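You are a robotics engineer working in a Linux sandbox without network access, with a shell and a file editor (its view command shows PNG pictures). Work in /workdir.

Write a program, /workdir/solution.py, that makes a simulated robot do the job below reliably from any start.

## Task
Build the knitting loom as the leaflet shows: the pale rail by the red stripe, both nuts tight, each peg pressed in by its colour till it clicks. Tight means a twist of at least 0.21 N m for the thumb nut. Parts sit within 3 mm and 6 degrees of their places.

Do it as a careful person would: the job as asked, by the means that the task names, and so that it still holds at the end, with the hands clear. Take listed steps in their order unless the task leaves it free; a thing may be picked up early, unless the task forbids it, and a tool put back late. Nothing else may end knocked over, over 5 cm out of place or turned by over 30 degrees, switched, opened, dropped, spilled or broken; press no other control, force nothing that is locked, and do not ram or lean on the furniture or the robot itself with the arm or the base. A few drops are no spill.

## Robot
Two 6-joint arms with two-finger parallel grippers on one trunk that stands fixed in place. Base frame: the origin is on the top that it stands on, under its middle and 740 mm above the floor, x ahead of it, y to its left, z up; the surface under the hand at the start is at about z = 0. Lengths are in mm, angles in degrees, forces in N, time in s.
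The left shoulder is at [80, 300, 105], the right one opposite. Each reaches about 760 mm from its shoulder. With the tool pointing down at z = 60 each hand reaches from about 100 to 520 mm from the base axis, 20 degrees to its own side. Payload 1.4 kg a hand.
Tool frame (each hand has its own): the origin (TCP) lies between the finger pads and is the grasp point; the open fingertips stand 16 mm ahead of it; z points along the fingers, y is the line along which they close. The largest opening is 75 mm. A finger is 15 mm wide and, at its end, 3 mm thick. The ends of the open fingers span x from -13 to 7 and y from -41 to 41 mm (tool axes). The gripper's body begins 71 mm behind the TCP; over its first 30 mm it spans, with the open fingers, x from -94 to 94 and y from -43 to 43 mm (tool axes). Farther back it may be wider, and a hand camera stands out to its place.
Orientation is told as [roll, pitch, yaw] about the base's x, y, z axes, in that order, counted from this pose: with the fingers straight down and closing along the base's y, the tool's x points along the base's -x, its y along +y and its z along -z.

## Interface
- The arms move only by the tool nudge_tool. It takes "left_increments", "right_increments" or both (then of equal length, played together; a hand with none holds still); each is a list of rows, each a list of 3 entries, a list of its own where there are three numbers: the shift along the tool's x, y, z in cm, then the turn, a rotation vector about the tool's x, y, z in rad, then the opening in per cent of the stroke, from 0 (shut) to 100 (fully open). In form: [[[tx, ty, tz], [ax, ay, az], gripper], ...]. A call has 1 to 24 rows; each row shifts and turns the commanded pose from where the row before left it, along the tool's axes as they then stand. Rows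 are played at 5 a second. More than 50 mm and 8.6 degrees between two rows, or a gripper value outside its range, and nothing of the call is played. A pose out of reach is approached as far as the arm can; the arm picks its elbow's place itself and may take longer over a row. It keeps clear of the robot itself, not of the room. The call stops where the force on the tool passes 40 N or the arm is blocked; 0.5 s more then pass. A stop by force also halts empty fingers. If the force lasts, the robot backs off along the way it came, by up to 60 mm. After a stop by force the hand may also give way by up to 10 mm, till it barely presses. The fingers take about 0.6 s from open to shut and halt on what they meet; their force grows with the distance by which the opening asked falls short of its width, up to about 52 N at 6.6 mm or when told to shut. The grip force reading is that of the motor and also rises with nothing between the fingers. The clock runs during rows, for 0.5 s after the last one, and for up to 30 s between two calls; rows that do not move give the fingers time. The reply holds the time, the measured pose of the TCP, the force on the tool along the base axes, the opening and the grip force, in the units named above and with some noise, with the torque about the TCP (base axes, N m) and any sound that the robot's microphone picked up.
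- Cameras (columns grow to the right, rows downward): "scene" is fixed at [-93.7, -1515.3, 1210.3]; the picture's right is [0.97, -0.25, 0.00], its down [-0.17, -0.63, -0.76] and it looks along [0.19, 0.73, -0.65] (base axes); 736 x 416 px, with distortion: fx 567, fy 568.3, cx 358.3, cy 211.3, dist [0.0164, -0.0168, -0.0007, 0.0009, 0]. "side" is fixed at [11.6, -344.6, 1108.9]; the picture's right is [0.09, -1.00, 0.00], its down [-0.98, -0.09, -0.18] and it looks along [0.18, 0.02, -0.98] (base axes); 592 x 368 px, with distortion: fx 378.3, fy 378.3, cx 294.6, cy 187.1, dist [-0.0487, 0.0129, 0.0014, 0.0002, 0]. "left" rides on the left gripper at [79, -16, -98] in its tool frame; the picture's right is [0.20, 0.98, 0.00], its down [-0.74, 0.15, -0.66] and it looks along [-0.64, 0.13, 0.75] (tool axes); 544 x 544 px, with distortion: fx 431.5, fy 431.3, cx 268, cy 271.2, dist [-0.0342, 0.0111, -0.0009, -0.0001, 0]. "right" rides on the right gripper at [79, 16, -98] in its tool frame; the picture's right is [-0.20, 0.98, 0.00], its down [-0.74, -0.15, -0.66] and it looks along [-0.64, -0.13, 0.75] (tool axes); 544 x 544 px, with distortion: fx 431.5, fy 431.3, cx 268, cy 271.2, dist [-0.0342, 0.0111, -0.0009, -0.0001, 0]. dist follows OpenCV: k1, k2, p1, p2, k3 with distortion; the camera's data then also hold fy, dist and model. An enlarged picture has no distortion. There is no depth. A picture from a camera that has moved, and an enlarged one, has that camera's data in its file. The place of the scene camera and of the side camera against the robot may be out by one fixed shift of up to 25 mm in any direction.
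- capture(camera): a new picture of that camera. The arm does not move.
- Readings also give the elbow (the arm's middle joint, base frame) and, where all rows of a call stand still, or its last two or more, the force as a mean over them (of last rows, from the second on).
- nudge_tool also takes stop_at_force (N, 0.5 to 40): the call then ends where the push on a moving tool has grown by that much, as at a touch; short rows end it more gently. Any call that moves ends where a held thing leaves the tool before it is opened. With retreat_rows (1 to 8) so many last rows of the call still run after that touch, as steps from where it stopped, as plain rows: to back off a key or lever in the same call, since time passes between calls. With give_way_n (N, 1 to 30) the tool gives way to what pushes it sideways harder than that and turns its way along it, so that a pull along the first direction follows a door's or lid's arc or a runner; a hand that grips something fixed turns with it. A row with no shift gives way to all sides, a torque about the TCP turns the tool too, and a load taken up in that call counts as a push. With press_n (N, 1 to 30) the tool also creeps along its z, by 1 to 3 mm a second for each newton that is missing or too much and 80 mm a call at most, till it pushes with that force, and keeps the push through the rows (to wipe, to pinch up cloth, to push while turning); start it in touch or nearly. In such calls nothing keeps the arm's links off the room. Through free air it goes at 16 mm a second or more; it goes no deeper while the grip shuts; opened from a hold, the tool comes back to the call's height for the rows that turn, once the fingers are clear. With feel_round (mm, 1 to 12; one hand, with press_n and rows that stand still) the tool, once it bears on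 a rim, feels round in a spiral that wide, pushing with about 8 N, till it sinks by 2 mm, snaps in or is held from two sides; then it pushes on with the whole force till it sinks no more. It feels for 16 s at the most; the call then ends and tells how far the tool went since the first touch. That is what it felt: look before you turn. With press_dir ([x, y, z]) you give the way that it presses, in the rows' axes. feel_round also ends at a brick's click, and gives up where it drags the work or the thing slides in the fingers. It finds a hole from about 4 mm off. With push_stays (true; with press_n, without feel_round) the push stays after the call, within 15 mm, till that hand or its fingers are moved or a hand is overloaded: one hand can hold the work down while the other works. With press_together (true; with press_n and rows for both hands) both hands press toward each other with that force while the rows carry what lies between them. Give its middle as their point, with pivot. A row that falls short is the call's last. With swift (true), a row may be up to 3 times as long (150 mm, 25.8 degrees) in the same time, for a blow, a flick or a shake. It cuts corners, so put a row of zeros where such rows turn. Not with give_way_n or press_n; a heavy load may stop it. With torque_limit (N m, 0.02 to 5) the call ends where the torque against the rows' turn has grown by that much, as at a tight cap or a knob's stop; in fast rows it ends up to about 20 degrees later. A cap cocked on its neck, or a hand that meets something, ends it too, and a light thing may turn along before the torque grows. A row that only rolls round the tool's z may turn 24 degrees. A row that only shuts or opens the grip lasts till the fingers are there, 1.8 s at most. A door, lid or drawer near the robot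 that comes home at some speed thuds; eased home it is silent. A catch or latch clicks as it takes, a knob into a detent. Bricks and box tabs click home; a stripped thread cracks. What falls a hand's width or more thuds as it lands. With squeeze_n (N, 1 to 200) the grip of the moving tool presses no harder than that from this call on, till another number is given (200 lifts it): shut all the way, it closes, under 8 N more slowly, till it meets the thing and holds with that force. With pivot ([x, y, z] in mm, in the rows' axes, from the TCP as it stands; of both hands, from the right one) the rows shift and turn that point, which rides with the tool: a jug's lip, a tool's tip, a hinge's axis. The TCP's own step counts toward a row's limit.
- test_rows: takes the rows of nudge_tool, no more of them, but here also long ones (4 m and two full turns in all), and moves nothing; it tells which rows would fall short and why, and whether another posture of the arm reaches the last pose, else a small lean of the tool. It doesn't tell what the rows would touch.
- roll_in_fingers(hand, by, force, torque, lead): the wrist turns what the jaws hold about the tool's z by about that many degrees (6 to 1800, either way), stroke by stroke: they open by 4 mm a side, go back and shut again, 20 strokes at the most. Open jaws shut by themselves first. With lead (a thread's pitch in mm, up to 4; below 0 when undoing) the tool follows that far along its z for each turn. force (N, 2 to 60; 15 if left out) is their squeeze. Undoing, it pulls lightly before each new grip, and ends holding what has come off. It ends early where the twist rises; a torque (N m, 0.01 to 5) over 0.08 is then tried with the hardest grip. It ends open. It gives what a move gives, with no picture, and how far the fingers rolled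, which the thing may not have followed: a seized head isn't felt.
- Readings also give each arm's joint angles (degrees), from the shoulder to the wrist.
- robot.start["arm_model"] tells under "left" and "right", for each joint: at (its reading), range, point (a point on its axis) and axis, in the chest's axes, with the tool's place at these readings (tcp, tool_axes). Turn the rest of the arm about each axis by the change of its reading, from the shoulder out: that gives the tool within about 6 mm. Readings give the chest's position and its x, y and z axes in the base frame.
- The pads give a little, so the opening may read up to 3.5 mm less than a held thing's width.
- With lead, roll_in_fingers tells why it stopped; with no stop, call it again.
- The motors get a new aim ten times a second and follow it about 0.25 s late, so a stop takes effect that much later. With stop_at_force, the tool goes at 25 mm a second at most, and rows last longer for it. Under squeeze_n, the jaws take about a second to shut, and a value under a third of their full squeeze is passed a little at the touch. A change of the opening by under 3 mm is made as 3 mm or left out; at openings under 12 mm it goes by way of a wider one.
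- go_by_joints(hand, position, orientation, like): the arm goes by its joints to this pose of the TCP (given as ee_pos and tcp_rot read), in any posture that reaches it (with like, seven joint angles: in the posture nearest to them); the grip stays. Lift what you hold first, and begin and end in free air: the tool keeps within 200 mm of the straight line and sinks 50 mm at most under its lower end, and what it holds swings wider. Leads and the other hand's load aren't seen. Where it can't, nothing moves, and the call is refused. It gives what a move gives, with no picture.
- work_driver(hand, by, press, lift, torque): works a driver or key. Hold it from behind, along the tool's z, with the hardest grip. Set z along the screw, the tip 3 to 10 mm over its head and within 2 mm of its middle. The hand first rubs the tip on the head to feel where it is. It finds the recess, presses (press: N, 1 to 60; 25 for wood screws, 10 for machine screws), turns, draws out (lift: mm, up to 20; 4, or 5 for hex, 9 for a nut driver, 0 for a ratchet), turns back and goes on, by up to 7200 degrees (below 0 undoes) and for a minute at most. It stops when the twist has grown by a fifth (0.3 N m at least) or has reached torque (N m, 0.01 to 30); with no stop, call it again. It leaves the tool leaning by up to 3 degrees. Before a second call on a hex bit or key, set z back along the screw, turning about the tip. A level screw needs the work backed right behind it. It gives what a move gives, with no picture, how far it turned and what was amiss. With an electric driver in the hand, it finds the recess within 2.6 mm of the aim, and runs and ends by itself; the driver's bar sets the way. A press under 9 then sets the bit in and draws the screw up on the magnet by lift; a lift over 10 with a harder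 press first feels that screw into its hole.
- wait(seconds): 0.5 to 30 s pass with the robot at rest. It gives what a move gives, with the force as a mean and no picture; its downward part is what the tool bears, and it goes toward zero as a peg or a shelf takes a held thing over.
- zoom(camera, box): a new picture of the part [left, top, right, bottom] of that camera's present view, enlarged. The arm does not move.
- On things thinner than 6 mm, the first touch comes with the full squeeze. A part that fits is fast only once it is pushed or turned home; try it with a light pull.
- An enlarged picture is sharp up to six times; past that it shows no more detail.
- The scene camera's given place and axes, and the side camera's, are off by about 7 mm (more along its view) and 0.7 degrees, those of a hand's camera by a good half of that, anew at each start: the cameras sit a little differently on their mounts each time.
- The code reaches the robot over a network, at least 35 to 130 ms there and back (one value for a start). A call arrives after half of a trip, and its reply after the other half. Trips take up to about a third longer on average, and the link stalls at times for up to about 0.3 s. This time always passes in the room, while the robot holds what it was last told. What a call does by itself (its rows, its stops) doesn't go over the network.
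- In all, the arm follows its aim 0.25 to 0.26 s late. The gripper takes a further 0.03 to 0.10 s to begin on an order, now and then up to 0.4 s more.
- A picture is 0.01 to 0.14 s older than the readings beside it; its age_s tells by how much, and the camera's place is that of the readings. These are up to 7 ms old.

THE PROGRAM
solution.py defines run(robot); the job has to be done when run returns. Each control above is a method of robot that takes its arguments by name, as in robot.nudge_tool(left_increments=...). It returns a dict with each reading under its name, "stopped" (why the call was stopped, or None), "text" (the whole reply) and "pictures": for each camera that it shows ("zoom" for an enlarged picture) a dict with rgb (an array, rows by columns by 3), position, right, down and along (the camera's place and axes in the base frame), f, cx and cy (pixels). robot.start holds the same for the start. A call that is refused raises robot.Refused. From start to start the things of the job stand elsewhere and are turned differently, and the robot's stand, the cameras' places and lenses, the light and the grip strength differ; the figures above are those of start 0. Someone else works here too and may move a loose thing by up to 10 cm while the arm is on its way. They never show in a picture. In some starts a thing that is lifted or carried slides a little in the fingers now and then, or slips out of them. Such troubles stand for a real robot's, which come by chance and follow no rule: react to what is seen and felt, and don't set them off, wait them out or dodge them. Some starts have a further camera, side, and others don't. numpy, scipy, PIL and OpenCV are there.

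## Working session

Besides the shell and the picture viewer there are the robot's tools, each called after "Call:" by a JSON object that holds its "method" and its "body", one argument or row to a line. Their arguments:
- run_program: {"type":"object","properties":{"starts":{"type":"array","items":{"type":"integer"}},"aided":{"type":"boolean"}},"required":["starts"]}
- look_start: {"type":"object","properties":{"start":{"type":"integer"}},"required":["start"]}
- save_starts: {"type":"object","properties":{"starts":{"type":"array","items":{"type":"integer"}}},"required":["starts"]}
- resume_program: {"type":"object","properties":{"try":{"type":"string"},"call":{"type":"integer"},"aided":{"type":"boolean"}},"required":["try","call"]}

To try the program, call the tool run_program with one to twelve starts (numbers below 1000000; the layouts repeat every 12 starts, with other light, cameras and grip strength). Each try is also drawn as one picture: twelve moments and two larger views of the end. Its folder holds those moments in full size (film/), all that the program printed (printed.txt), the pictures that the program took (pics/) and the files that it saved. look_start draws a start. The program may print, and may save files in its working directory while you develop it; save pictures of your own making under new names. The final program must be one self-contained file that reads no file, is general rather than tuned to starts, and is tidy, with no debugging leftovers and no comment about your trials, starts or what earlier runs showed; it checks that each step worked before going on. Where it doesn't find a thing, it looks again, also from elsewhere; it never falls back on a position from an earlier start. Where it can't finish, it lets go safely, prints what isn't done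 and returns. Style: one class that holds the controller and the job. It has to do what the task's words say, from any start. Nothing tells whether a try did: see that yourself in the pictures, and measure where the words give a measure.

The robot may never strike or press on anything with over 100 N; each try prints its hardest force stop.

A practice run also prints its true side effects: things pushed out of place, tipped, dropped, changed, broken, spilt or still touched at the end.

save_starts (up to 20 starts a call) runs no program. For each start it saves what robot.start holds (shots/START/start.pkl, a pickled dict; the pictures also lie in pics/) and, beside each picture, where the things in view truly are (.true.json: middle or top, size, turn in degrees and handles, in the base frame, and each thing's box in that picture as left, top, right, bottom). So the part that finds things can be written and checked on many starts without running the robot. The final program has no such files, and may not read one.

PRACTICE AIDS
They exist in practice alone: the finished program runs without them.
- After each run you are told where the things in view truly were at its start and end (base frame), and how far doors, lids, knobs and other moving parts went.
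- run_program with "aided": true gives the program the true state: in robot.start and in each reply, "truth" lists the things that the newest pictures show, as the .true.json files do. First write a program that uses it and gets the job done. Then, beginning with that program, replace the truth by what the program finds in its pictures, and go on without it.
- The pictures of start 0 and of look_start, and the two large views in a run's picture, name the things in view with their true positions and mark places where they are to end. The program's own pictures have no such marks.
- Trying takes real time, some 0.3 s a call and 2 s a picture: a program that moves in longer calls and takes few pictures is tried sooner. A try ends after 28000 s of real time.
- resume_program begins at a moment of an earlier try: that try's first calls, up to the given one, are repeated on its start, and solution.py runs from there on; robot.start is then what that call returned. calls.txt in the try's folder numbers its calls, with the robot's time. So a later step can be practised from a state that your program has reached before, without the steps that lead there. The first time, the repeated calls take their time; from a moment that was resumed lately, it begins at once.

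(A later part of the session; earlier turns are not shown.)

```bash
cd /workdir && cat src/b_vis.py
```

```text
# ---------------------------------------------------------------- pictures

SWELL = 0.3  # pixels
ON_TABLE, LAID = spread(30, 0.1, 0.05, 20), spread(4, 0.1, 0.05, 6)
IN_HOLE, LEANING = spread(0.5, 0.3, 2, 0), spread(5, 4, 8, 8)
# The ranges of hue, saturation, chroma and vividness.
COLOURS = {"red": ((-12, 10), (0.22, 2), (0.2, 2), (0, 2)),
           "orange": ((10, 29), (0.3, 2), (0.1, 2), (0.88, 2)),
           "dark": ((11, 30), (0.18, 2), (0.02, 0.32), (0, 0.92)),
           "pale": ((29, 85), (0.15, 0.6), (0.08, 2), (0, 2)),
           "brass": ((28, 62), (0.42, 2), (0.08, 2), (0, 2)),
           "teal": ((135, 200), (0.16, 2), (0.05, 2), (0, 2))}


def grey_of(rgb):
    """The colour cast of a picture, from its pixels of bare table."""
    pixels = cv2.blur(rgb[:200], (3, 3)).reshape(-1, 3)[::7].astype(float)
    top = pixels.max(1)
    pixels = pixels[(np.ptp(pixels, axis=1) < 0.27 * top) & (top > 60) & (top < 235)]
    return np.median(pixels / pixels.mean(1, keepdims=True), axis=0) if len(pixels) > 100 else np.ones(3)


def developed(picture, grey):
    """A picture without lens distortion and colour cast, and the holes that show in it."""
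    f, centre, rgb = picture["f"], np.array([picture["cx"], picture["cy"]]), picture["rgb"]
    ideal = np.array([[f, 0, centre[0]], [0, f, centre[1]], [0, 0, 1]])
    lens = ideal.copy()
    lens[1, 1] = picture.get("fy", f)
    maps = cv2.initUndistortRectifyMap(lens, np.array(picture.get("dist", np.zeros(5)), float), None, ideal,
                                       rgb.shape[1::-1], cv2.CV_32FC1)
    smooth = cv2.GaussianBlur((rgb / (255 * grey)).astype(np.float32), (0, 0), 0.6)
    straight = cv2.remap(smooth, *maps, cv2.INTER_CUBIC, borderMode=cv2.BORDER_REPLICATE)
    return Record(rgb=straight, holes=holes_in(straight), f=f, centre=centre, size=np.array(rgb.shape[1::-1]))


def likeness(colours, stuff):
    """How much each colour of a two-dimensional array looks like this stuff, from 0 to 1."""
    hue, saturation, value = cv2.split(cv2.cvtColor(np.maximum(colours, 1e-3), cv2.COLOR_RGB2HSV))
    result = 1.0
    measures = wrapped(hue - 90) + 90, saturation, saturation * value, saturation + 0.6 * value
    for measure, (low, high), soft in zip(measures, COLOURS[stuff], (6, 0.1, 0.06, 0.1)):
        result = np.minimum(result, np.clip(0.5 + np.minimum(measure - low, high - measure) / soft, 0, 1))
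    return result


def project(view, points):
    local = place(inverse(view.camera), points)
    return view.centre + view.f * local[..., :2] / np.maximum(local[..., 2:], 1)


def rays_through(view, pixels):
    return np.c_[(pixels - view.centre) / view.f, np.ones(len(pixels))] @ view.camera[:3, :3].T


def at_height(view, pixels, height):
    """Where the rays through these pixels meet a level plane."""
    eye, rays = view.camera[:3, 3], rays_through(view, pixels)
    return eye + rays * ((height - eye[2]) / np.minimum(rays[:, 2:], -1e-3))


def in_picture(view, pixels, margin=4):
    return ((pixels > margin) & (pixels < view.size - 1 - margin)).all(-1)


def in_sight(view, points, things, margin):
    """Which of these points lie in the picture and aren't hidden by the things."""
    shown, eye = in_picture(view, project(view, points), margin), view.camera[:3, 3]
    shown[shown] = first_hits(eye, points[shown] - eye, things)[0] > 1
    return shown


def colours_at(view, pixels):
    return cv2.remap(view.rgb, pixels.astype(np.float32), None, cv2.INTER_LINEAR, borderMode=cv2.BORDER_REPLICATE)


def rim_of(view, corners, spacing):
    """Evenly spaced points on the outline of a convex piece, and their outward normals in the picture."""
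    pixels = project(view, corners)
    ring = cv2.convexHull(pixels.astype(np.float32), returnPoints=False)[:, 0]
    ring = np.r_[ring, ring[0]]
    sides = np.diff(pixels[ring], axis=0)
    run = np.r_[0, np.cumsum(norm(sides, axis=1) + 1e-9)]
    count = int(np.clip(run[-1] / spacing, 10, 600))
    steps = np.interp((np.arange(count) + 0.5) / count * run[-1], run, np.arange(len(run)))
    side, part = steps.astype(int), steps[:, None] % 1
    return corners[ring[side]] * (1 - part) + corners[ring[side + 1]] * part, unit(sides[side][:, ::-1] * (1, -1))


def outline(view, item, others):
    """The points of a thing's outline that should show in a view, with their normals and stuff."""
    points, normals, stuff = [np.zeros((0, 3))], [np.zeros((0, 2))], []
    for piece in item.shape:
        corners = place(item.pose, piece.points)
        ahead = place(inverse(view.camera), corners)[:, 2]
        if piece.traced and ahead.min() < 30 < ahead.max() and len(corners) == 8:
            cuts = [corners[a] + (corners[b] - corners[a]) * (30 - ahead[a]) / (ahead[b] - ahead[a])
                    for a, b in product(np.flatnonzero(ahead < 30), np.flatnonzero(ahead > 30))]
            corners = np.vstack([corners[ahead > 30], cuts])
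        elif not piece.traced or ahead.min() < 5:
            continue
        if piece.stuff in ("hole", "bore") and abs(unit(corners[0] - view.camera[:3, 3]) @ item.pose[:3, 2]) < 0.3:
            continue
        rim, outward = rim_of(view, corners, 2.5 if piece.radius < 40 else 6)
        points.append(rim)
        normals.append(outward)
        stuff += [piece.stuff] * len(rim)
    points, normals, stuff = np.vstack(points), np.vstack(normals), np.array(stuff, object)
    keep = in_picture(view, project(view, points))
    points, normals, stuff = points[keep], normals[keep], stuff[keep]
    pixels, depth = project(view, points), place(inverse(view.camera), points)[:, 2]
    rays = rays_through(view, np.vstack([pixels - 1.2 * normals, pixels + 2.5 * normals]))
    far, met, owner = (np.split(a, 2) for a in first_hits(view.camera[:3, 3], rays, [item, *others]))
    keep = ((owner[0] == 0) & (met[0] == stuff) & (met[1] != stuff) & (far[0] > depth - 8)
            & (far[1] > depth - np.where(owner[1] == 0, 6, 3)))
    return points[keep], normals[keep], stuff[keep]


def edge_strength(view, pixels, normals, stuff, reach):
    """Along each normal, in half pixels: the colour change, and how much it looks like this stuff's edge."""
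    offsets = np.arange(-reach - 2.5, reach + 2.6, 0.5)
    colours = colours_at(view, pixels[:, None] + offsets[:, None] * normals[:, None])
    tones = np.sqrt(np.maximum(colours, 0))
    change = norm(tones[:, 6:-4] - tones[:, 4:-6], axis=2)
    brighter = (tones[:, 8:-2] - tones[:, 2:-8]).mean(2)
    gate = np.ones_like(change)
    for name in set(stuff):
        rows = stuff == name
        if name in COLOURS:
            like = likeness(colours[rows], name)
            inside = like[:, 1:-9]
            if name in ("brass", "pale"):
                inside = np.maximum(inside, (colours[rows, 1:-9, 1] > 0.85) & (brighter[rows] < 0))
            elif name == "orange":
                inside = np.maximum(inside, 0.6 * likeness(colours[rows, 1:-9], "dark"))
            elif name == "teal":
                inside = np.maximum(inside, 0.6 * cv2.dilate(inside, np.ones((1, 8)), anchor=(7, 0)))
            gate[rows] = inside * (1 - 0.9 * like[:, 10:])
        elif name not in ("steel", "bore"):
            gate[rows] = (brighter[rows] < 0) == (name == "white")
    return offsets[5:-5], change, gate * change ** 2 / (change ** 2 + 0.035 ** 2)


def edge_rates(view, points, normals, origin):
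    """How far each outline point moves along its normal, in pixels, for a twist about origin."""
    local = place(inverse(view.camera), points)
    rate = np.c_[normals, -(normals * local[:, :2]).sum(1) / local[:, 2]] * view.f / local[:, 2:]
    rate = rate @ view.camera[:3, :3].T
    return np.c_[rate, np.cross(points - origin, rate)]


def search_pose(view, item, others, doubt):
    """Tries many poses at once and gives the best step, in standard deviations of the doubt."""
    points, normals, stuff = outline(view, item, others)
    if len(points) < 12:
        return np.zeros(6)
    rates = edge_rates(view, points, normals, item.pose[:3, 3]) @ doubt
    reach = int(np.clip(3 * norm(rates, axis=1).max(), 4, 60))
    strength = edge_strength(view, project(view, points), normals, stuff, reach)[2]
    dice, rows = np.random.default_rng(0), np.arange(len(points))
    steps = np.vstack([np.zeros(6), 1.2 * dice.normal(size=(500, 6))])
    for blur in np.geomspace(max(reach / 3, 2), 1.5, 5):
        wide = cv2.GaussianBlur(cv2.dilate(strength, np.ones((1, int(blur) | 1))), (0, 1), blur)
        columns = np.clip(np.rint(2 * (steps @ rates.T + reach)).astype(int), 0, 4 * reach)
        score = wide[rows, columns].mean(1) - 0.002 * (steps ** 2).sum(1)
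        best = steps[np.argsort(-score)[:25]]
        steps = np.vstack([best, best[dice.integers(8, size=300)]
                           + dice.normal(size=(300, 25)) @ (best - best.mean(0)) / 7])
    return steps[0]


def fit(view, item, others, doubt):
    """Moves a thing's outline onto the edges in a view; blur may swell the whole outline a little.

    Gives the pose, what the edges tell about it (an information matrix and their pull), how many
    outline points should show, the share of them that lie on an edge, and the support that this makes.
    A rail counts only as far as its holes show too, and a tipped one only if no others do.
    """
    trial = thing(item.kind, item.pose, item.shape)
    step = np.r_[search_pose(view, trial, others, doubt), 0]
    for reach, tolerance in ((5, 1.5), (3, 0.8), (3, 0.6)):
        trial.pose = twisted(item.pose, doubt @ step[:6])
        points, normals, stuff = outline(view, trial, others)
        if len(points) < 12:
            return Record(kind=item.kind, pose=item.pose, count=0, holes=0, share=0.0, support=0.0)
        offsets, change, strength = edge_strength(view, project(view, points), normals, stuff, reach)
        peaks = (change >= np.roll(change, 1, 1)) & (change >= np.roll(change, -1, 1))
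        rows, peak = np.arange(len(points)), (strength * peaks * change ** 0.3 / (1 + (offsets / reach) ** 2)).argmax(1)
        mass = np.maximum(change - 0.6 * change[rows, peak, None], 0) * (abs(offsets - offsets[peak, None]) < 1.6) + 1e-9
        gaps, found = mass @ offsets / mass.sum(1), (strength * peaks)[rows, peak] > 0.25
        rates = edge_rates(view, points, normals, trial.pose[:3, 3])
        scaled, before = np.c_[rates @ doubt, np.full(len(points), SWELL)], np.r_[step[:6], 0]
        for _ in range(4):
            misses = gaps - scaled @ (step - before)
            weights = found / (1 + (misses / tolerance) ** 2) ** 2 / (0.6 + len(points) / 300)
            step = step + np.linalg.solve(scaled.T * weights @ scaled + np.eye(7), scaled.T @ (weights * misses) - step)
    misses, shared = gaps - scaled @ (step - before), rates.T @ weights
    good = found & (abs(misses) < 1 + 0.2 * view.f / norm(points - view.camera[:3, 3], axis=1))
    holes = good[stuff == "hole"]
    share = min(good.mean(), holes.mean() + 0.25 if item.kind in RAILS and len(holes) > 20 else 1)
    if item.kind in RAILS and tipped(item) and view.holes:
        _, met, owner = first_hits(view.camera[:3, 3], rays_through(view, np.mean(view.holes, axis=1)), [trial, *others])
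        share *= 0.75 ** ((owner == 0) & (met == item.kind)).sum()
    return Record(kind=item.kind, pose=twisted(item.pose, doubt @ step[:6]), pull=rates.T @ (weights * misses),
                  information=rates.T * weights @ rates - np.outer(shared, shared) / (weights.sum() + SWELL ** -2),
                  stuff=stuff, misses=misses, normals=normals, swell=step[6] * SWELL, found=found,  # DEV
                  points=points, good=good, count=len(points), holes=holes.sum(), share=share,
                  support=good.sum() - 0.6 * len(points))


def lead_of(view, one, other):
    """By how many outline points one fit beats another where the two differ."""
    apart = norm(project(view, one.points)[:, None] - project(view, other.points), axis=2) > 4
    return (2 * one.good[apart.all(1)] - 1).sum() - (2 * other.good[apart.all(0)] - 1).sum()


def holes_in(rgb):
    """The rims of dark oval spots, as arrays of pixels."""
    red, rims = cv2.GaussianBlur(rgb[..., 0], (0, 0), 0.7), []
    for size, darkness in product((17, 41), (0.8, 0.62)):
        dark = red < darkness * cv2.morphologyEx(red, cv2.MORPH_CLOSE, np.ones((size, size)))
        for contour in cv2.findContours(dark.astype(np.uint8), cv2.RETR_LIST, cv2.CHAIN_APPROX_NONE)[0]:
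            if not 12 <= len(contour) <= 150 or cv2.contourArea(contour, True) > 0:
                continue
            middle, axes, angle = cv2.fitEllipse(contour)
            oval = abs(cv2.contourArea(contour) / (np.pi / 4 * axes[0] * axes[1] + 1e-6) - 1) < 0.08
            if oval and axes[0] > 2.5 and all(norm(rim.mean(0) - middle) > 5 for rim in rims):
                around = np.linspace(0, 2 * np.pi, 16, endpoint=False)
                rim = np.c_[np.cos(around), np.sin(around)] * (np.array(axes) + 1) / 2
                rims.append(middle + rim @ turn_about(EZ, angle)[:2, :2].T)
    return rims


def patches_of(view, stuff, height, least):
    """Patches of this stuff with at least that area in square mm, as points on a level plane."""
    mask = cv2.morphologyEx((likeness(view.rgb, stuff) > 0.5).astype(np.uint8), cv2.MORPH_OPEN, np.ones((3, 3)))
    count, labels, stats, _ = cv2.connectedComponentsWithStats(mask)
    for label in range(1, count):
        if stats[label, cv2.CC_STAT_AREA] >= 60:
            points = at_height(view, np.argwhere(labels == label)[:, ::-1], height)
            distance = norm(points.mean(0) - view.camera[:3, 3])
            if distance < 600 and len(points) * (distance / view.f) ** 2 > least:
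                yield points[::1 + len(points) // 1500]


def stand_guesses(view):
    """Poses of the stand that agree with a red stripe in the view."""
    for points in patches_of(view, "red", PLATE_TOP, 600):
        middle = points.mean(0)
        along = np.linalg.svd(points - middle, full_matrices=False)[2][0]
        run = (points - middle) @ along
        for way, slide in product((along, -along), (run.max() - 100, run.min() + 100)):
            yield level(middle + slide * along + 50 * np.cross(EZ, way) - PLATE_TOP * EZ, heading_of(way))


def streaks_of(view, colour, height, width=13):
    """The two ends, on a level plane, of each streak of this colour and width."""
    for points in patches_of(view, colour, height, 0.7 * width ** 2):
        for _ in range(3):
            if len(points) < 40:
                break
            lanes = []
            for heading in range(0, 180, 6):
                across = points @ turn_about(EZ, heading)[:, 1] / width
                lanes += [abs(across - offset) < 0.5 for offset in np.arange(across.min(), across.max(), 0.15)]
            streak = points[max(lanes, key=np.sum)]
            middle = streak.mean(0)
            along, across = np.linalg.svd(streak - middle, full_matrices=False)[2][:2]
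            run = (streak - middle) @ along
            yield middle + np.outer((run.min(), run.max()), along)
            points = points[abs((points - middle) @ across) > 0.85 * width]


def lying_guesses(view, colour, floor):
    """Poses of lying pegs that agree with the streaks of their colour."""
    for first, last in streaks_of(view, colour, floor + 7):
        along = unit(last - first)
        middles = [first + 30 * along, last - 30 * along] if abs(norm(last - first) - 60) > 8 else [(first + last) / 2]
        for way, middle in product((along, -along), middles):
            yield lying_peg(middle, heading_of(way), floor)


def leaning_guesses(view, colour, floor):
    """Poses of pegs that have one end on this floor and agree with the streaks of their colour."""
    eye, length = view.camera[:3, 3], PEG_LENGTH - 10
    for streak in streaks_of(view, colour, floor + 5):
        for first, last in permutations(streak):
            low, ray = first + 5 * unit(last - first), unit(last + 7 * unit(first - last) - eye)
            nearest = eye + ray * ((low - eye) @ ray) - low
            for way in (-1, 1):
                axis = unit(nearest + way * ray * np.sqrt(max(length ** 2 - nearest @ nearest, 25)))
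                if axis[2] > 0.15:
                    yield from (peg_along(low + axis * length / 2, head) for head in (axis, -axis))


def drilled_guesses(view, kind, floor):
    """Poses of a rail, bar, nut or the holder that put its holes on holes in the view."""
    spots, weights = [], []
    for rim in view.holes:
        points = at_height(view, rim, floor + HEIGHT[kind])
        radii = norm(points - points.mean(0), axis=1)
        around = colours_at(view, (rim.mean(0) + 1.7 * (rim - rim.mean(0)))[None])
        wood = {name: likeness(around, name).mean() for name in RAILS}
        if wood.get(kind, 1) > 0.3 and 3 < radii.min() and radii.max() < 7 and norm(points[0] - view.camera[:3, 3]) < 560:
            spots.append(points.mean(0) - HEIGHT[kind] * EZ)
            weights.append(1 if kind in RAILS or max(wood.values()) < 0.8 else 0.6 * (kind == "bar"))  # steel may mirror wood
    if kind == "nut":
        return [level(spot, 0) for spot in spots]
    model, guesses = np.array([(x, y, 0.0) for x, y in HOLES[kind]]), []
    for (a, b), (c, d) in product(combinations(spots, 2), permutations(model, 2)):
        if norm(d - c) < 100 and abs(norm(b - a) / norm(d - c) - 1) < 0.06:
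            guess = level((a + b) / 2, heading_of(b - a) - heading_of(d - c)) @ pose(at=-(c + d) / 2)
            gaps = norm(place(guess, model)[:, None] - np.array(spots), axis=2)
            guesses.append(((np.maximum(1 - (gaps / 6) ** 2, 0) * weights).max(1).sum(), guess))
    kept = []
    for votes, guess in sorted(guesses, key=lambda entry: -entry[0]):
        rivals = [(more - votes, norm(other[:3, 3] - guess[:3, 3])) for more, other in kept]
        if votes > 1.4 and not any(gap < 10 or (gap < SHAPES[kind][0].radius and lead > 0.8) for lead, gap in rivals):
            kept.append((votes, guess))
    return [guess for _, guess in kept[:12]]


def tipped_guesses(view, kind, floor):
    """Poses of a rail or nut, any way up, that agree with the patches of its colour."""
    if kind == "nut":
        ways = [(0, 0), (0, 180), *[(heading, 90) for heading in range(0, 360, 20)]]
        for points, (heading, roll) in product(patches_of(view, "brass", floor + 11, 250), ways):
            if np.ptp(points, axis=0).max() < 80:
                yield rolled(kind, points.mean(0), heading, roll, floor)
    elif kind in RAILS:
        for streak, roll in product(streaks_of(view, kind, floor + 12, 40), (0, 90, 180, 270)):
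            for first, last in permutations(streak) if norm(streak[1] - streak[0]) > 100 else []:
                yield rolled(kind, first + (RAIL_LENGTH / 2 + 8) * unit(last - first), heading_of(last - first), roll, floor)


def sightings_at(view, kind, others, doubt, floor, fallen):
    """The fits of all guesses at things of this kind on one floor, each with the thing as it would rest there."""
    if kind == "stand":
        usual, unusual = stand_guesses(view), []
    elif kind in PEGS:
        usual, unusual = lying_guesses(view, kind, floor), leaning_guesses(view, kind, floor)
    else:
        usual, unusual = drilled_guesses(view, kind, floor), tipped_guesses(view, kind, floor)
    for frame, odd in [*product(usual, [False]), *product(unusual if fallen else [], [True])]:
        propped = kind in RAILS and floor > 0
        if propped or bears([item for item in others if item.kind in SUPPORTS], thing(kind, frame), floor):
            if propped or (odd and kind in PEGS):
                sighting = fit(view, thing(kind, frame), others, LEANING)
                sighting.item, sighting.doubt = thing(kind, sighting.pose), LEANING
            else:
                sighting = fit(view, thing(kind, resting(kind, frame, floor)), others, LAID if odd else doubt)
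                sighting.item, sighting.doubt = thing(kind, resting(kind, sighting.pose, floor)), ON_TABLE
            sighting.share -= 0.12 * (odd or propped)
            sighting.support -= 0.08 * (odd + propped) * sighting.count
            yield sighting


def convincing(sighting):
    kind, count, share = sighting.kind, sighting.count, sighting.share
    if kind in PEGS and count < 40:
        return count >= 28 and share > 0.85
    return count >= 40 and share > 0.65 and (kind not in RAILS or sighting.holes >= 8)


def detect(view, kind, others, doubt, fallen):
    """The fits of all things of this kind that show clearly in a view. A fallen one may lie any way, on anything."""
    floors = FLOORS if fallen and kind not in ("stand", "holder") else [0]
    fits = [sighting for floor in floors for sighting in sightings_at(view, kind, others, doubt, floor, fallen)
            if convincing(sighting)]
    fits.sort(key=lambda sighting: -sighting.support)
    room, found = 12 if kind in PEGS else SHAPES[kind][0].radius, []
    while fits:
        best = fits.pop(0)
        if not any(12 < distance(rival.item, best.item) < room and rival.support > 0.93 * best.support for rival in fits):
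            found.append(best)
        fits = [other for other in fits if distance(other.item, best.item) > room]
    return found


CELL = 5
TABLE = np.moveaxis(np.mgrid[-100:700:CELL, -1000:400:CELL, 0:1][..., 0], 0, -1).astype(float)


def bare_table_in(view, things):
    """Which cells of the table a view shows, and which of them look bare."""
    pixels = project(view, TABLE)
    shown = in_sight(view, TABLE, things, 8) & (norm(TABLE - view.camera[:3, 3], axis=2) < 700)
    light = np.log(cv2.GaussianBlur(np.maximum(view.rgb.mean(2), 0), (0, 0), 1) + 0.05)
    colour = cv2.blur(view.rgb, (5, 5))
    busy = cv2.morphologyEx(light, cv2.MORPH_GRADIENT, np.ones((5, 5))) > 0.2
    covered = cv2.dilate(np.uint8(busy | (np.ptp(colour, axis=2) > 0.16 * (colour.max(2) + 0.05))), np.ones((11, 11)))
    return shown, shown & (cv2.remap(covered, pixels.astype(np.float32), None, cv2.INTER_NEAREST) == 0)


def clutter_gaps(covered, things):
    """For each cell of the table, how far it is from large things that aren't part of the kit."""
    covered = np.uint8(covered)
    for item in things:
        cells = (place(item.pose, thing_skin(item.kind)) - TABLE[0, 0])[:, 1::-1] / CELL
        cv2.polylines(covered, [cv2.convexHull(cells.astype(np.int32))], True, 0, 11)
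    _, labels, stats, _ = cv2.connectedComponentsWithStats(cv2.morphologyEx(covered, cv2.MORPH_OPEN, np.ones((2, 2))))
    clutter = np.uint8((labels > 0) & (stats[labels, cv2.CC_STAT_AREA] > 300))
    clutter = cv2.morphologyEx(clutter, cv2.MORPH_CLOSE, np.ones((15, 15)))
    outside, inside = (cv2.distanceTransform(mask, cv2.DIST_L2, 5) for mask in (1 - clutter, clutter))
    return CELL * np.minimum(outside - inside, 100)
```

```bash
cd /workdir && cat src/c_est.py src/d_mov.py
```

```text
# ---------------------------------------------------------------- the controller and the job

CLUTTER_TOP = 160
HOVER = 50  # how far short of a grip the hand stops to look
DETOUR = 4  # the risk that is put on laying a part down and taking it again
HARD = 12  # the risk above which it pays to move something aside
SWEEP = 112  # degrees to either side in a stroke on a nut
# The way of a peg's head as the peg is stood up: away from the rail's side, above the table, the hand's lean.
SWIVEL = ((62, 50, 0), (62, 22.5, 0), (31, 22.5, 0), (31, 45, 2), (22, 59, 4), (12, 65, 6), (1, 67, 6), (22, 80, 6))
# For each joint, in degrees: its offset, its sag for one N m, and a rest that changes as the arm moves.
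FLAWS = np.array([[0] * 6, [0, 0.03, 0.05, 0.4, 0.9, 0.5], [0] * 6])
FLAW_DOUBTS = np.array([[0.1, 1, 1.2, 3, 2, 2.5], [0, 0.05, 0.08, 0.25, 0.3, 0.3], [0.1, 0.05, 0.07, 0.12, 0.15, 0.2]])


class LoomBuilder:
    """Keeps one Kalman filter over the arm's errors and the poses of all things, and does the job by it."""

    def __init__(self, robot):
        self.robot, self.arm = robot, arm_of(robot.start)
        self.flaws, self.covariance = FLAWS.copy(), np.diag(FLAW_DOUBTS.ravel() ** 2)
        self.joints = np.array(robot.start["right_joint angles"])[JOINTS]
        self.frames, self.things, self.held = [], [], None
        picture, tool = robot.start["pictures"]["right"], tool_of(robot.start)
        self.grey = grey_of(picture["rgb"])
        self.lens = developed(picture, self.grey)
        self.lens.rgb = None  # DEV
        self.table = thing("table", np.eye(4), [])
        self.foot = self.follow(thing("foot", np.eye(4), []), self.table, spread(0, 5, 0.7, 0))
        self.wrist = Record(pose=tool)
        self.hand = self.follow(thing("hand", tool, []), self.wrist, spread(1.5, 1.5, 0.4, 0.4))
        mount = frame_of([picture["right"], picture["down"], picture["along"]], picture["position"])
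        self.camera = self.follow(thing("camera", mount, []), self.hand, spread(3, 3, 0.5, 0.5))
        self.read(robot.start)
        self.aim, self.sent, self.opening, self.heard = self.joints, tool, STROKE, ""
        self.lead, self.trouble, self.mishaps, self.searches = np.zeros(6), None, 0, 0
        self.fixtures, self.clutter = fixtures_of(robot.start), np.full(TABLE.shape[:2], 500.0)

    # ------------------------------------------------------------ where everything is

    def follow(self, item, parent, doubt):
        """Takes a thing into the filter."""
        size = len(self.covariance)
        item.slot, self.covariance = slice(size, size + 6), np.pad(self.covariance, (0, 6))
        self.frames.append(item)
        self.tie(item, parent, item.pose, doubt)
        return item

    def tie(self, item, parent, frame, doubt, seat=None):
        """The thing is now at this pose and rides on parent, loose or in a seat."""
        item.parent, item.seat, item.pose, item.local = parent, seat, frame, inverse(parent.pose) @ frame
        self.covariance[item.slot] = self.covariance[:, item.slot] = 0
        self.loosen(item, doubt)

    def loosen(self, item, doubt):
        """Allows for the thing having moved by this much."""
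        own = both(item.parent.pose[:3, :3].T) @ doubt
        self.covariance[item.slot, item.slot] += own @ own.T

    def causes(self, joints):
        """What each of the flaws is multiplied by in this posture."""
        return np.array([np.ones(6), weight_on_joints(posture(self.arm, joints)), np.ones(6)])

    def refresh(self):
        causes = self.causes(self.joints)
        state = posture(self.arm, self.joints + (self.flaws * causes).sum(0))
        self.wrist.pose, self.wrist.rates = self.foot.local @ state.tool, np.tile(state.rates, 3) * causes.ravel()
        for item in self.frames * 3:
            item.pose = item.parent.pose @ item.local

    def rates(self, item):
        """The thing's twist for a change of each number in the filter."""
        if item is self.table:
            return np.zeros((6, len(self.covariance)))
        parent = self.foot if item is self.wrist else item.parent
        rates = lever(item.pose[:3, 3] - parent.pose[:3, 3]) @ self.rates(parent)
        if item is self.wrist:
            rates[:, :FLAWS.size] = item.rates
        else:
            rates[:, item.slot] = both(parent.pose[:3, :3])
        return rates

    def rates_in_view(self, item):
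        return self.rates(item) - lever(item.pose[:3, 3] - self.camera.pose[:3, 3]) @ self.rates(self.camera)

    def doubt_in_view(self, item):
        rates = self.rates_in_view(item)
        return 1.5 * np.linalg.cholesky(rates @ self.covariance @ rates.T + spread(0.3, 0.3, 0.1, 0.1) ** 2)

    def weigh(self, item, sighting):
        """What the fit of one thing means for the filter, and how surprising it is."""
        rates, sight = self.rates_in_view(item), np.r_[item.pose[:3, 3] - self.camera.pose[:3, 3], 0, 0, 0]
        shared = self.covariance @ rates.T
        unsure = rates @ shared + spread(0.1, 0.1, 0.04, 0.03) ** 2 + 0.001 ** 2 * np.outer(sight, sight)
        trust = np.linalg.inv(np.eye(6) + sighting.information @ unsure)
        pull = trust @ (sighting.pull + sighting.information @ twist_between(item.pose, sighting.pose))
        return shared, trust, pull, pull @ unsure @ pull

    def learn(self, item, sighting):
        """Corrects the filter by the fit of one thing; a surprise is put down to something having moved."""
        surprise = self.weigh(item, sighting)[-1]
        if surprise > 12: note('surprise', item.kind, item.parent.kind if item is not self.hand else '', surprise, sighting.count, sighting.share, twist_between(item.pose, sighting.pose) * DEG)  # DEV
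        if surprise > 25 and item is not self.hand:
            moved = item
            while moved.seat and not moved.parent.seen:
                moved = moved.parent
            self.loosen(moved, spread(4, 0, 0, 2) if moved.parent is self.table else spread(1.5, 1.5, 2, 1))
        shared, trust, pull, _ = self.weigh(item, sighting)
        gain, change = shared @ trust, shared @ pull
        self.covariance -= gain @ sighting.information @ shared.T
        self.covariance = (self.covariance + self.covariance.T) / 2
        self.flaws += change[:FLAWS.size].reshape(FLAWS.shape)
        for frame in self.frames:
            frame.local = twisted(frame.local, change[frame.slot])
        self.refresh()

    def read(self, reply):
        """Takes in the readings of a reply."""
        joints = joints_at(self.arm, tool_of(reply), np.array(reply["right_joint angles"])[JOINTS])
        kept, rest = np.exp(-norm(joints - self.joints) / 40), slice(FLAWS.size - 6, FLAWS.size)
        self.flaws[-1] *= kept
        self.covariance[rest] *= kept
        self.covariance[:, rest] *= kept
        self.covariance[rest, rest] += (1 - kept ** 2) * np.diag(FLAW_DOUBTS[-1] ** 2)
        self.reply, self.joints, self.width, self.push = reply, joints, reply["right_width"], reply["right_force"][2]
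        self.hand.shape = hand_shape(self.width)
        self.refresh()

    def all_of(self, *kinds):
        return [item for item in self.things if item.kind in kinds]

    def besides(self, *items):
        return [other for other in [self.hand, *self.things] if all(other is not item for item in items)]

    def obstacles(self, *spared):
        return [self.fixtures, *self.besides(self.hand, self.held, *spared)]

    # ------------------------------------------------------------ looking

    def track(self, view, item):
        """Looks for a thing where it should be: True if it is there, False if not, None if hidden."""
        view.camera = self.camera.pose
        others, doubt = self.besides(item), self.doubt_in_view(item)
        sighting = fit(view, item, others, doubt)
        if sighting.count >= 40 and 0.2 < sighting.share < 0.95 and item.parent is self.table:
            slid = drilled_guesses(view, item.kind, 0) if item.kind in RAILS else []
            for twin in [frame for frame in slid if overlap(thing(item.kind, frame), item)] + twins_of(item):
                rival = fit(view, thing(item.kind, twin), others, doubt + spread(2, 0, 0, 1))
                if convincing(rival) and rival.share > max(sighting.share + 0.04, 0.75) and lead_of(view, rival, sighting) > 20:
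                    note('TWIN', item.kind, sighting.count, sighting.share, rival.count, rival.share, lead_of(view, rival, sighting), roll_of(twin))  # DEV
                    self.tie(item, self.table, twin, LAID)
                    sighting = rival
        self.trace(view, item, sighting)  # DEV
        lost = item.missed and item.parent is self.table
        if convincing(sighting) or (sighting.count >= 25 and sighting.share > 0.55 and not lost):
            self.learn(item, sighting)
            item.missed = 0
            return True
        return False if sighting.count >= 50 and sighting.share < 0.4 else None

    def discover(self, view, kind, fallen):
        """Adds the things of this kind that lie in the view, or moves those there that are not where they were."""
        view.camera = self.camera.pose
        doubt = spread(3, 1, 0.5, 4) if self.all_of("stand") else spread(6, 6, 3, 3)
        sure = [item for item in self.things if item.seen or (item.seen is None and item.kind != kind)]
        for sighting in detect(view, kind, [self.hand, *sure], doubt, fallen):
            found = sighting.item
            if any(item.kind == kind and overlap(found, item) for item in sure):
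                continue
            strays = [item for item in self.all_of(kind) if not item.seen and item.parent is self.table]
            full = len(self.all_of(kind)) >= COUNT[kind]
            strays = ([item for item in strays if overlap(found, item)]
                      or [item for item in strays if distance(item, found) < 20 + 130 * max(full, item.missed)])
            if strays:
                found = min(strays, key=lambda item: distance(item, sighting.item) - 100 * item.missed)
                about = level((0, 0, 0), 180 * (kind == "holder" and found.pose[:, 0] @ sighting.pose[:, 0] < 0))
                sighting.pose = sighting.pose @ about
                self.tie(found, self.table, sighting.item.pose @ about, sighting.doubt)
            elif full:
                continue
            else:
                self.things.append(self.follow(found, self.table, sighting.doubt))
            self.learn(found, sighting)
            found.seen, found.missed = True, 0
            self.trace(view, found, sighting, "new")  # DEV
            if fallen:
                break

    def forget(self, item):
        self.things = [other for other in self.things if other is not item and other.parent is not item]

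    def discover_standing(self, view, parent):
        """Adds the pegs that stand in the holes of the holder."""
        for seat, colour in product(HOLES[parent.kind], PEGS):
            if any(item.parent is parent and item.seat == seat for item in self.things):
                continue
            view.camera = self.camera.pose
            peg = thing(colour, parent.pose @ pose(at=(*seat, HEIGHT[parent.kind] - PEG_SPIGOT)))
            pixels = project(view, place(peg.pose, np.outer([16, 30, 52], EZ)))
            if in_picture(view, pixels).all() and likeness(colours_at(view, pixels[None]), colour).mean() > 0.6:
                sighting = fit(view, peg, self.besides(), IN_HOLE + spread(0.5, 0.5, 0, 0))
                if sighting.count >= 35 and sighting.share > 0.75:
                    self.things.append(self.follow(peg, parent, IN_HOLE))
                    peg.seat, peg.seen = seat, self.track(view, peg)

    def study(self, view, kinds=()):
        """Checks all known things against a view and searches it for more of these kinds."""
        for item in sorted(self.things, key=lambda item: -item.shape[0].radius):
            item.seen = self.track(view, item)
            item.missed += item.seen is False
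        for item in self.things:
            if item.seen and item.seat and item.parent.seen is None:
                item.parent.seen = True
        lost = {item.kind for item in self.things if item.missed and item.parent is self.table}
        kinds = [kind for kind in COUNT if kind in kinds or kind in lost]
        for kind in kinds:
            if kind in PEGS:
                for holder in self.all_of("holder"):
                    self.discover_standing(view, holder)
            if sum(bool(item.seen) for item in self.all_of(kind)) < COUNT[kind]:
                self.discover(view, kind, fallen=kind in lost or self.searches > 0)

    def picture(self, close=None):
        """A new picture of the hand's camera; with close, enlarged round that point."""
        if close is None:
            return developed(self.robot.capture(camera="right")["pictures"]["right"], self.grey)
        self.lens.camera = self.camera.pose
        middle = np.clip(project(self.lens, close), 110, self.lens.size - 110).astype(int)
        reply = self.robot.zoom(camera="right", box=np.r_[middle - 110, middle + 110].tolist())
        return developed(reply["pictures"]["zoom"], self.grey)

    def look(self, kinds=(), close=None):
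        view = self.picture(close)
        self.study(view, kinds)
        self.record(view)  # DEV
        return view

    def survey(self):
        """Looks all round; learns the arm's errors, where the kit lies and where other things stand."""
        views = []
        for joints in VIEWS:
            self.travel(self.hand_at(joints))
            views.append(self.picture())
            views[-1].reply = self.reply
        self.track(views[-1], self.hand)
        for kinds, view in product((["stand"], ["holder", *RAILS, "bar", "nut"], PEGS), views):
            self.read(view.reply)
            view.fits = []  # DEV
            self.study(view, kinds)
        cells = []
        for view in views:
            self.read(view.reply)
            self.record(view)  # DEV
            cells.append(bare_table_in(view, [self.fixtures, *self.besides()]))
        shown, bare = np.any(cells, axis=0)
        self.clutter = clutter_gaps(shown & ~bare, self.things)
        note('survey', {k: len(self.all_of(k)) for k in COUNT})  # DEV

    def shows(self, hand, points, things):
        """Which of these points the camera would see among the things, with the hand at this pose."""
        self.lens.camera = hand @ self.camera.local
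        return in_sight(self.lens, points, things, 30)

    def search(self, kind, found, near):
        """Looks for things of a kind until found() holds, always from where most unseen table near this place shows."""
        spots = TABLE[::4, ::4].reshape(-1, 3) + 9 * EZ
        spots = spots[norm(spots - self.arm.points[0], axis=1) < 620]
        worth, lookouts = 0.01 + np.exp(-norm(spots - near, axis=1) / 60), []
        for bearing, bend, roll in product(range(-80, 81, 16), (TUCKED, NEAR, FAR), range(-108, 109, 36)):
            hand = self.hand_at(np.array([bearing * (1 - 0.04 * (self.searches % 4)), *bend[:4], roll]))
            sight = self.shows(hand, spots, [thing("hand", hand, self.hand.shape), *self.obstacles()])
            lookouts.append((hand, sight * np.minimum(330 / norm(spots - self.lens.camera[:3, 3], axis=1), 1) ** 2))
        for _ in range(30):
            hand, sight = lookouts.pop(np.argmax([sight @ worth for _, sight in lookouts]))
            if self.room(hand, STROKE, self.obstacles()).min() > 15 and not self.hindrance([hand]):
                self.travel(hand)
                self.look([kind])
                if found():
                    return True
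                worth *= 1 - 0.75 * sight
        self.searches += 1
        return False

    # ------------------------------------------------------------ moving

    def hand_at(self, joints):
        """Where the hand truly is when the joints read like this."""
        true = joints + (self.flaws * self.causes(joints)).sum(0)
        return self.foot.pose @ posture(self.arm, true).tool @ self.hand.local

    def joints_for(self, hand, near=None, margin=4):
        """The joint readings that truly put the hand at this pose, or None if it is out of reach."""
        joints = true = joints_at(self.arm, inverse(self.foot.pose) @ hand @ inverse(self.hand.local), near)
        if true is None:
            return None
        for _ in range(2):
            joints = true - (self.flaws * self.causes(joints)).sum(0)
        low, high = self.arm.limits
        return joints if (joints > low + margin).all() and (joints < high - margin).all() else None

    def reach(self, hand, near=None):
        joints = self.joints_for(hand, near, 0)
        if joints is None:
            raise RuntimeError("a pose is out of reach")
        return joints

    def command_for(self, joints):
        return posture(self.arm, np.clip(joints + self.lead, *self.arm.limits)).tool

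    def rows_for(self, path):
        commands = [self.sent, *map(self.command_for, path)]
        steps = [inverse(before) @ after for before, after in zip(commands, commands[1:])]
        return [[(step[:3, 3] / 10).tolist(), turn_vector(step[:3, :3]).tolist(), 100 * self.opening / STROKE]
                for step in steps]

    def play(self, path, **options):
        """Sends the arm through these joint angles, five a second."""
        for first in range(0, len(path), 24):
            part = path[first:first + 24]
            self.read(self.robot.nudge_tool(right_increments=self.rows_for(part), **options))
            self.aim, self.sent = part[-1], self.command_for(part[-1])
            self.heard += self.reply["text"]
            if self.reply["stopped"] or "out of reach" in self.reply["text"]:
                self.aim, self.sent = self.joints, tool_of(self.reply)
                raise RuntimeError(self.reply["stopped"] or "the arm fell short of a pose")

    def hindrance(self, hands, opening=None):
        """The risk that the robot's own body keeps the arm from these poses; it is asked with the fingers so open."""
        if opening and not self.held and not -4 < self.opening - opening < 20:
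            self.set_fingers(opening)
        for margin, risk in ((8, 0), (3, DETOUR)):
            beside = [shifted(hand, margin * way) for hand in hands[:2] for way in (EX, EY, -EX, -EY)]
            goals = [self.joints_for(hand, margin=0) for hand in beside + hands]
            if all(goal is not None for goal in goals):
                ends = [np.r_[np.clip(joints[0], -70, 70), AFIELD] for joints in (self.aim, goals[0])]
                rows = self.rows_for([*np.linspace(*ends, 4), self.raised(goals[0], 130), *goals])
                if "robot's body" not in self.robot.test_rows(right_increments=rows)["text"]:
                    return risk
        return np.inf

    def between(self, start, end, pace=1.0):
        """Even steps from one posture to another, short enough for a row each."""
        tools = [posture(self.arm, joints).tool for joints in np.linspace(start, end, 5)]
        twists = np.array([twist_between(*pair) for pair in zip(tools, tools[1:])])
        rows = 4 * max(norm(twists[:, :3], axis=1).max() / 40, norm(twists[:, 3:], axis=1).max() / 0.135) / pace
        return list(np.linspace(start, end, 1 + int(np.ceil(rows)))[1:])

    def raised(self, joints, height):
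        """The posture with the hand lifted to this height; it tips outward only where the wrist is at its end."""
        lifted, state = joints.copy(), posture(self.arm, joints)
        goal = state.points[3] + EZ * max(height - state.tool[2, 3], 0)
        for _ in range(6):
            rates = np.radians(np.cross(state.axes[1:3], state.points[3] - state.points[1:3]).T)
            lifted[1:3] += np.clip(np.linalg.lstsq(rates, goal - state.points[3], rcond=0.1)[0], -15, 15)
            state = posture(self.arm, lifted)
        lifted[3] = min(joints[1:4].sum() - lifted[1:3].sum(), max(joints[3], 86))
        return lifted

    def rise(self, by):
        self.play(self.between(self.aim, self.raised(self.aim, min(self.hand.pose[2, 3] + by, 150)), 0.3))

    def room(self, hand, opening, others, carried=None):
        """The gaps that the hand at this pose, with the points that it carries, keeps from these things and clutter."""
        points = hand_skin(round(opening)) if carried is None else np.vstack([hand_skin(round(opening)), carried])
        points = place(hand, points)
        cells = np.clip((points - TABLE[0, 0])[:, :2] / CELL, 0, np.array(self.clutter.shape) - 1).astype(int)
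        return np.array([clearance(points, others, min(30, 8 + points[:, 2].min())),
                         np.maximum(self.clutter[tuple(cells.T)], points[:, 2] - CLUTTER_TOP).min()])

    def carried(self):
        return place(self.held.local, thing_skin(self.held.kind)) if self.held else None

    def travel(self, hand):
        """Takes the hand to a pose in free air by the lowest way that has room."""
        goal, carried, opening = self.reach(hand), self.carried(), max(self.opening, self.width)

        def room(joints):
            return self.room(self.hand_at(joints), opening, self.obstacles(), carried)

        needed, ways = np.minimum(18, np.minimum(room(self.aim), room(goal)) - 2), []
        for height in range(40, 221, 10 if self.held else 20):
            start, end = self.raised(self.aim, height), self.raised(goal, height)
            least = np.min([needed, *map(room, self.between(start, end, 0.5))], axis=0)
            ways.append(((needed - least) @ (1, 0.1) + height / 100, start, end))
            if (least >= needed).all():
                break
        _, start, end = min(ways, key=lambda way: way[0])
        pace = 0.6 if self.held else 1
        path = [self.aim, *self.between(self.aim, start, 0.7 * pace), *self.between(start, end, pace),
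                *self.between(end, goal, 0.7 * pace)]
        self.lead = np.zeros(6)
        self.play([*path[1:-1], (path[-2:][0] + 3 * goal) / 4, goal, goal])
        self.sent = self.command_for((goal + self.joints) / 2)

    def line(self, hand, speed=60):
        """Moves the hand straight to a pose, at this many mm a second."""
        start, path = self.hand_at(self.aim), [self.aim]
        twist = twist_between(start, hand)
        rows = 1 + int(max(5 * norm(twist[:3]) / speed, norm(twist[3:]) / 0.12))
        for row in range(rows):
            path.append(self.reach(twisted(start, twist * (row + 1) / rows), path[-1]))
        self.lead = np.clip(self.lead + 3 * (path[-1] - path[0]) * DRAG, -DRAG, DRAG)
        self.play(path[1:])

    def settle(self, hand, point=(0, 0, 0), tolerance=0.7):
        """Shakes the friction out of the joints until this point of the tool is where the pose puts it."""
        self.lead = np.zeros(6)
        for trust in (1, 0.6, 0.5, 0.4, 0.4, 0.4):
            goal = self.reach(hand, self.aim)
            self.play(self.between(self.aim, goal, 0.5)[:-1] + [goal + STICTION * swing for swing in WIGGLE])
            self.sent = self.command_for(goal + trust * (self.joints - goal))
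            if norm((place(self.hand.pose, point) - place(hand, point)) * (1, 1, 0.6)) < tolerance:
                break

    def relax(self):
        """Takes the command back to where the arm is, so that it presses on nothing."""
        self.lead = np.zeros(6)
        self.play(self.between(self.aim, self.joints, 0.5))

    def set_fingers(self, opening, squeeze=200):
        self.opening = opening
        self.play([self.aim] * 2, squeeze_n=squeeze)

    def creep(self, hand):
        """A short straight move, after which the command makes up for what the moving joints missed."""
        before = self.aim
        self.line(hand, 20)
        moving = np.clip(abs(self.aim - before) / 0.5, 0, 1)
        self.sent = self.command_for(self.aim + 0.7 * moving * (self.joints - self.aim))
```

```bash
cd /workdir && cat src/e_plan.py
```

```text
    # ------------------------------------------------------------ choosing how

    def strain(self, hands, roll=0):
        """How awkward the worst of these poses is: by the wrist's roll and by a stretched elbow."""
        worst, joints = 0, None
        for hand in hands:
            joints = self.joints_for(hand, joints)
            if joints is None or joints[2] < 33:
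                return np.inf
            worst = max(worst, ((joints[5] - roll) / 100) ** 2 + max(50 - joints[2], 0) / 6)
        return worst

    def risk(self, item, grip, others):
        """How risky a grip is among these things; it also settles how far the fingers open for it."""
        strain = self.strain([hand_on(item, grip, back) for back in (0, HOVER)])
        if strain == np.inf:
            return strain
        choices = []
        for play in (7, 5, 3.5, 2.5):
            rooms = [self.room(hand_on(item, grip, back), grip.width + 2 * play, others) for back in (0, 8, 20)]
            choices.append((min(play, np.min(rooms, axis=0)[0]), play))
            if choices[-1][0] > play - 1:
                break
        gap, play = max(choices, key=lambda choice: choice[0] + choice[1] / 5)
        grip.opening = grip.width + 2 * play
        gap = min(gap, self.room(hand_on(item, grip, HOVER), STROKE, others)[0] - 4,
                  *(self.room(hand_on(item, grip), grip.width + rest, others)[0] for rest in (0, play)))
        if gap < -1:
            return np.inf
        spot = place(item.pose, [grip.spot]) + 5 * EZ
        hidden = sum(not self.shows(hand_on(item, grip, back), spot, others)[0] for back in (HOVER, 22))
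        return grip.cost + strain + 2 * hidden + 0.5 * max(5.5 - gap, 0) ** 2 + max(20 - rooms[0][1], 0) / 5

    def best_grip(self, items, others, direct=False):
        """The least risky way to take one of these parts from among the other things."""
        options = [(DETOUR * (not grip.direct) + min(item.missed, 3) + lies(item)
                    + 3 * sum(alike(grip, failed) for failed in item.tried), item, grip)
                   for item in items for grip in grips_for(item) if grip.direct or not direct]
        best = Record(risk=np.inf, item=None, grip=None)
        for extra, item, grip in sorted(options, key=lambda option: option[0] + option[2].cost):
            if extra + grip.cost < best.risk - 0.1:
                risk = extra + self.risk(item, grip, [other for other in others if other is not item])
                if risk < best.risk:
                    risk += self.hindrance([hand_on(item, grip, back) for back in (HOVER, -3)], grip.opening)
                if risk < best.risk:
                    best = Record(risk=risk, item=item, grip=grip)
        return best

    def best_pick(self, kind):
        """What to take next and how: a part of this kind, unless another has to be laid aside first.

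        That is one which the growing loom would hem in, or one which hems in the part that is needed.
        """
        stand, others = self.all_of("stand")[0], self.obstacles()
        small = [item for item in self.loose("bar", "nut", *PEGS) if not item.seat and len(item.tried) < 3]
        for item in small:
            if clearance(middle_of(item)[None], [stand], 90) < 90:
                later = self.best_grip([item], [*others, *finished_loom(stand)])
                now = self.best_grip([item], others) if later.risk > HARD else later
                if now.risk < later.risk - DETOUR:
                    return now
        wanted = self.best_grip(self.loose(kind), others)
        for item in small if wanted.risk > HARD else []:
            if item.kind != kind and any(distance(item, part) < 90 for part in self.loose(kind)):
                aside = self.best_grip([item], others)
                if aside.risk + self.best_grip(self.loose(kind), self.obstacles(item)).risk < wanted.risk:
                    return aside
        return wanted

    def best_seating(self, step, parent):
        """Which way round the held part goes to its place."""
        def risk(goal):
            hands = [self.hand_over(goal, height) for height in (0, step.entry + 25)]
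            gap = self.room(hands[0], self.width + 12, self.obstacles())[0]
            return self.strain(hands, -70 * (step.kind == "nut")) + max(6 - gap, 0) / 2

        return min((goal_of(step, parent, heading) for heading in step.headings), key=risk)

    def laying_poses(self):
        """The hand's poses that set its part down at the origin: as it is, or so that a tipped one rolls on."""
        def lowest(hand, points):
            return place(hand, points)[:, 2].min()

        item, carried, fingers, hands = self.held, self.carried(), hand_skin(round(self.width)), [self.hand.pose]
        if tipped(item):
            axis = self.hand.pose[:3, 1] if item.kind == "nut" else item.pose[:3, 0]
            hands = [pose(turn_about(axis, angle)) @ self.hand.pose for angle in range(-90, 91, 2)]
            hands = [hand for hand in hands if hand[2, 2] < -0.46 and lowest(hand, fingers) > lowest(hand, carried) + 1]
            best = max((hand @ item.local)[2, 2] for hand in hands)
            hands = [hand for hand in (hands[0], hands[-1]) if (hand @ item.local)[2, 2] > best - 0.1]
        return [shifted(hand, -np.r_[middle_of(thing(item.kind, hand @ item.local))[:2],
                                     min(lowest(hand, carried), lowest(hand, fingers) - 1)]) for hand in hands]

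    def best_resting_place(self):
        """The hand's pose that lays the held part on free table, where it is easy to take again."""
        item, carried, poses = self.held, self.carried(), self.laying_poses()
        fine = 3 if item.kind in RAILS else 1
        spots = [place(level((*self.arm.points[0, :2], 0), bearing), EX * reach)
                 for bearing in range(-80, 81, 8) for reach in range(210, 421, 30 // fine)]
        others = self.obstacles()
        if item.kind not in RAILS:
            others += [part for stand in self.all_of("stand") for part in finished_loom(stand)]
        best = Record(risk=np.inf, hand=None)
        for spot in sorted(spots, key=lambda spot: norm(spot - middle_of(item))):
            way = norm(spot - middle_of(item)) / 100
            if way + 1.5 > best.risk or clearance(spot[None] + 5 * EZ, others, 50) < 35:
                continue
            for heading, centred in product(range(0, 360, 20 // fine), poses):
                hand = level(spot, heading) @ centred
                if clearance(place(hand, carried[::fine]), others) < 18:
                    continue
                hands = [hand @ pose(at=-HOVER * EZ), hand]
                risk = way + self.strain(hands)
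                if risk < best.risk:
                    rooms = np.min([self.room(hand, self.width + play, others, carried) for play in (0, 14)], axis=0)
                    risk += np.maximum((8, 20) - rooms, 0).sum()
                if risk < min(best.risk, HARD):
                    laid = thing(item.kind, resting(item.kind, hand @ item.local))
                    risk += self.best_grip([laid], others, not tipped(laid)).risk - lies(laid) - DETOUR * tipped(laid)
                    if risk < best.risk and not self.hindrance(hands):
                        best = Record(risk=risk, hand=hand)
        if best.hand is None:
            raise RuntimeError("there is no free place on the table")
        note('place risk', best.risk)  # DEV
        return best.hand

    def swivel_way(self, lane):
        """The hand's poses that hook the held peg's tip under a rail and lift its head till it hangs."""
        stand, head = self.all_of("stand")[0], place(self.held.local, EZ * PEG_HEAD)
        lowest = 12 - PEG_HEAD * self.held.local[2, 2]
        return [stand.pose @ lane @ pose(facing(90, lean), (0, PIN_Y + 13 + away, max(height, lowest))) @ pose(at=-head)
                for away, height, lean in SWIVEL]

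    def best_lane(self):
        """Where along the rails, and on which side, the held peg is stood up."""
        def risk(lane):
            way, others = self.swivel_way(lane), self.obstacles()
            gaps = np.min([self.room(hand, self.width, others, self.carried()) for hand in way[:2]]
                          + [self.room(hand, self.width, others) for hand in way[2:-3]], axis=0)
            return (self.strain(way) + np.maximum((9, 20) - gaps, 0) @ (1, 0.1)
                    + max(2 - self.room(way[-2], self.width, others)[0], 0) + norm((way[0] - self.hand.pose)[:3, 3]) / 300)

        for lane in sorted((level((x, 0, 0), side) for x in range(-80, 81, 20) for side in (0, 180)), key=risk):
            if not self.hindrance(self.swivel_way(lane)):
                return lane
        raise RuntimeError("there is no room to stand a peg up")
```

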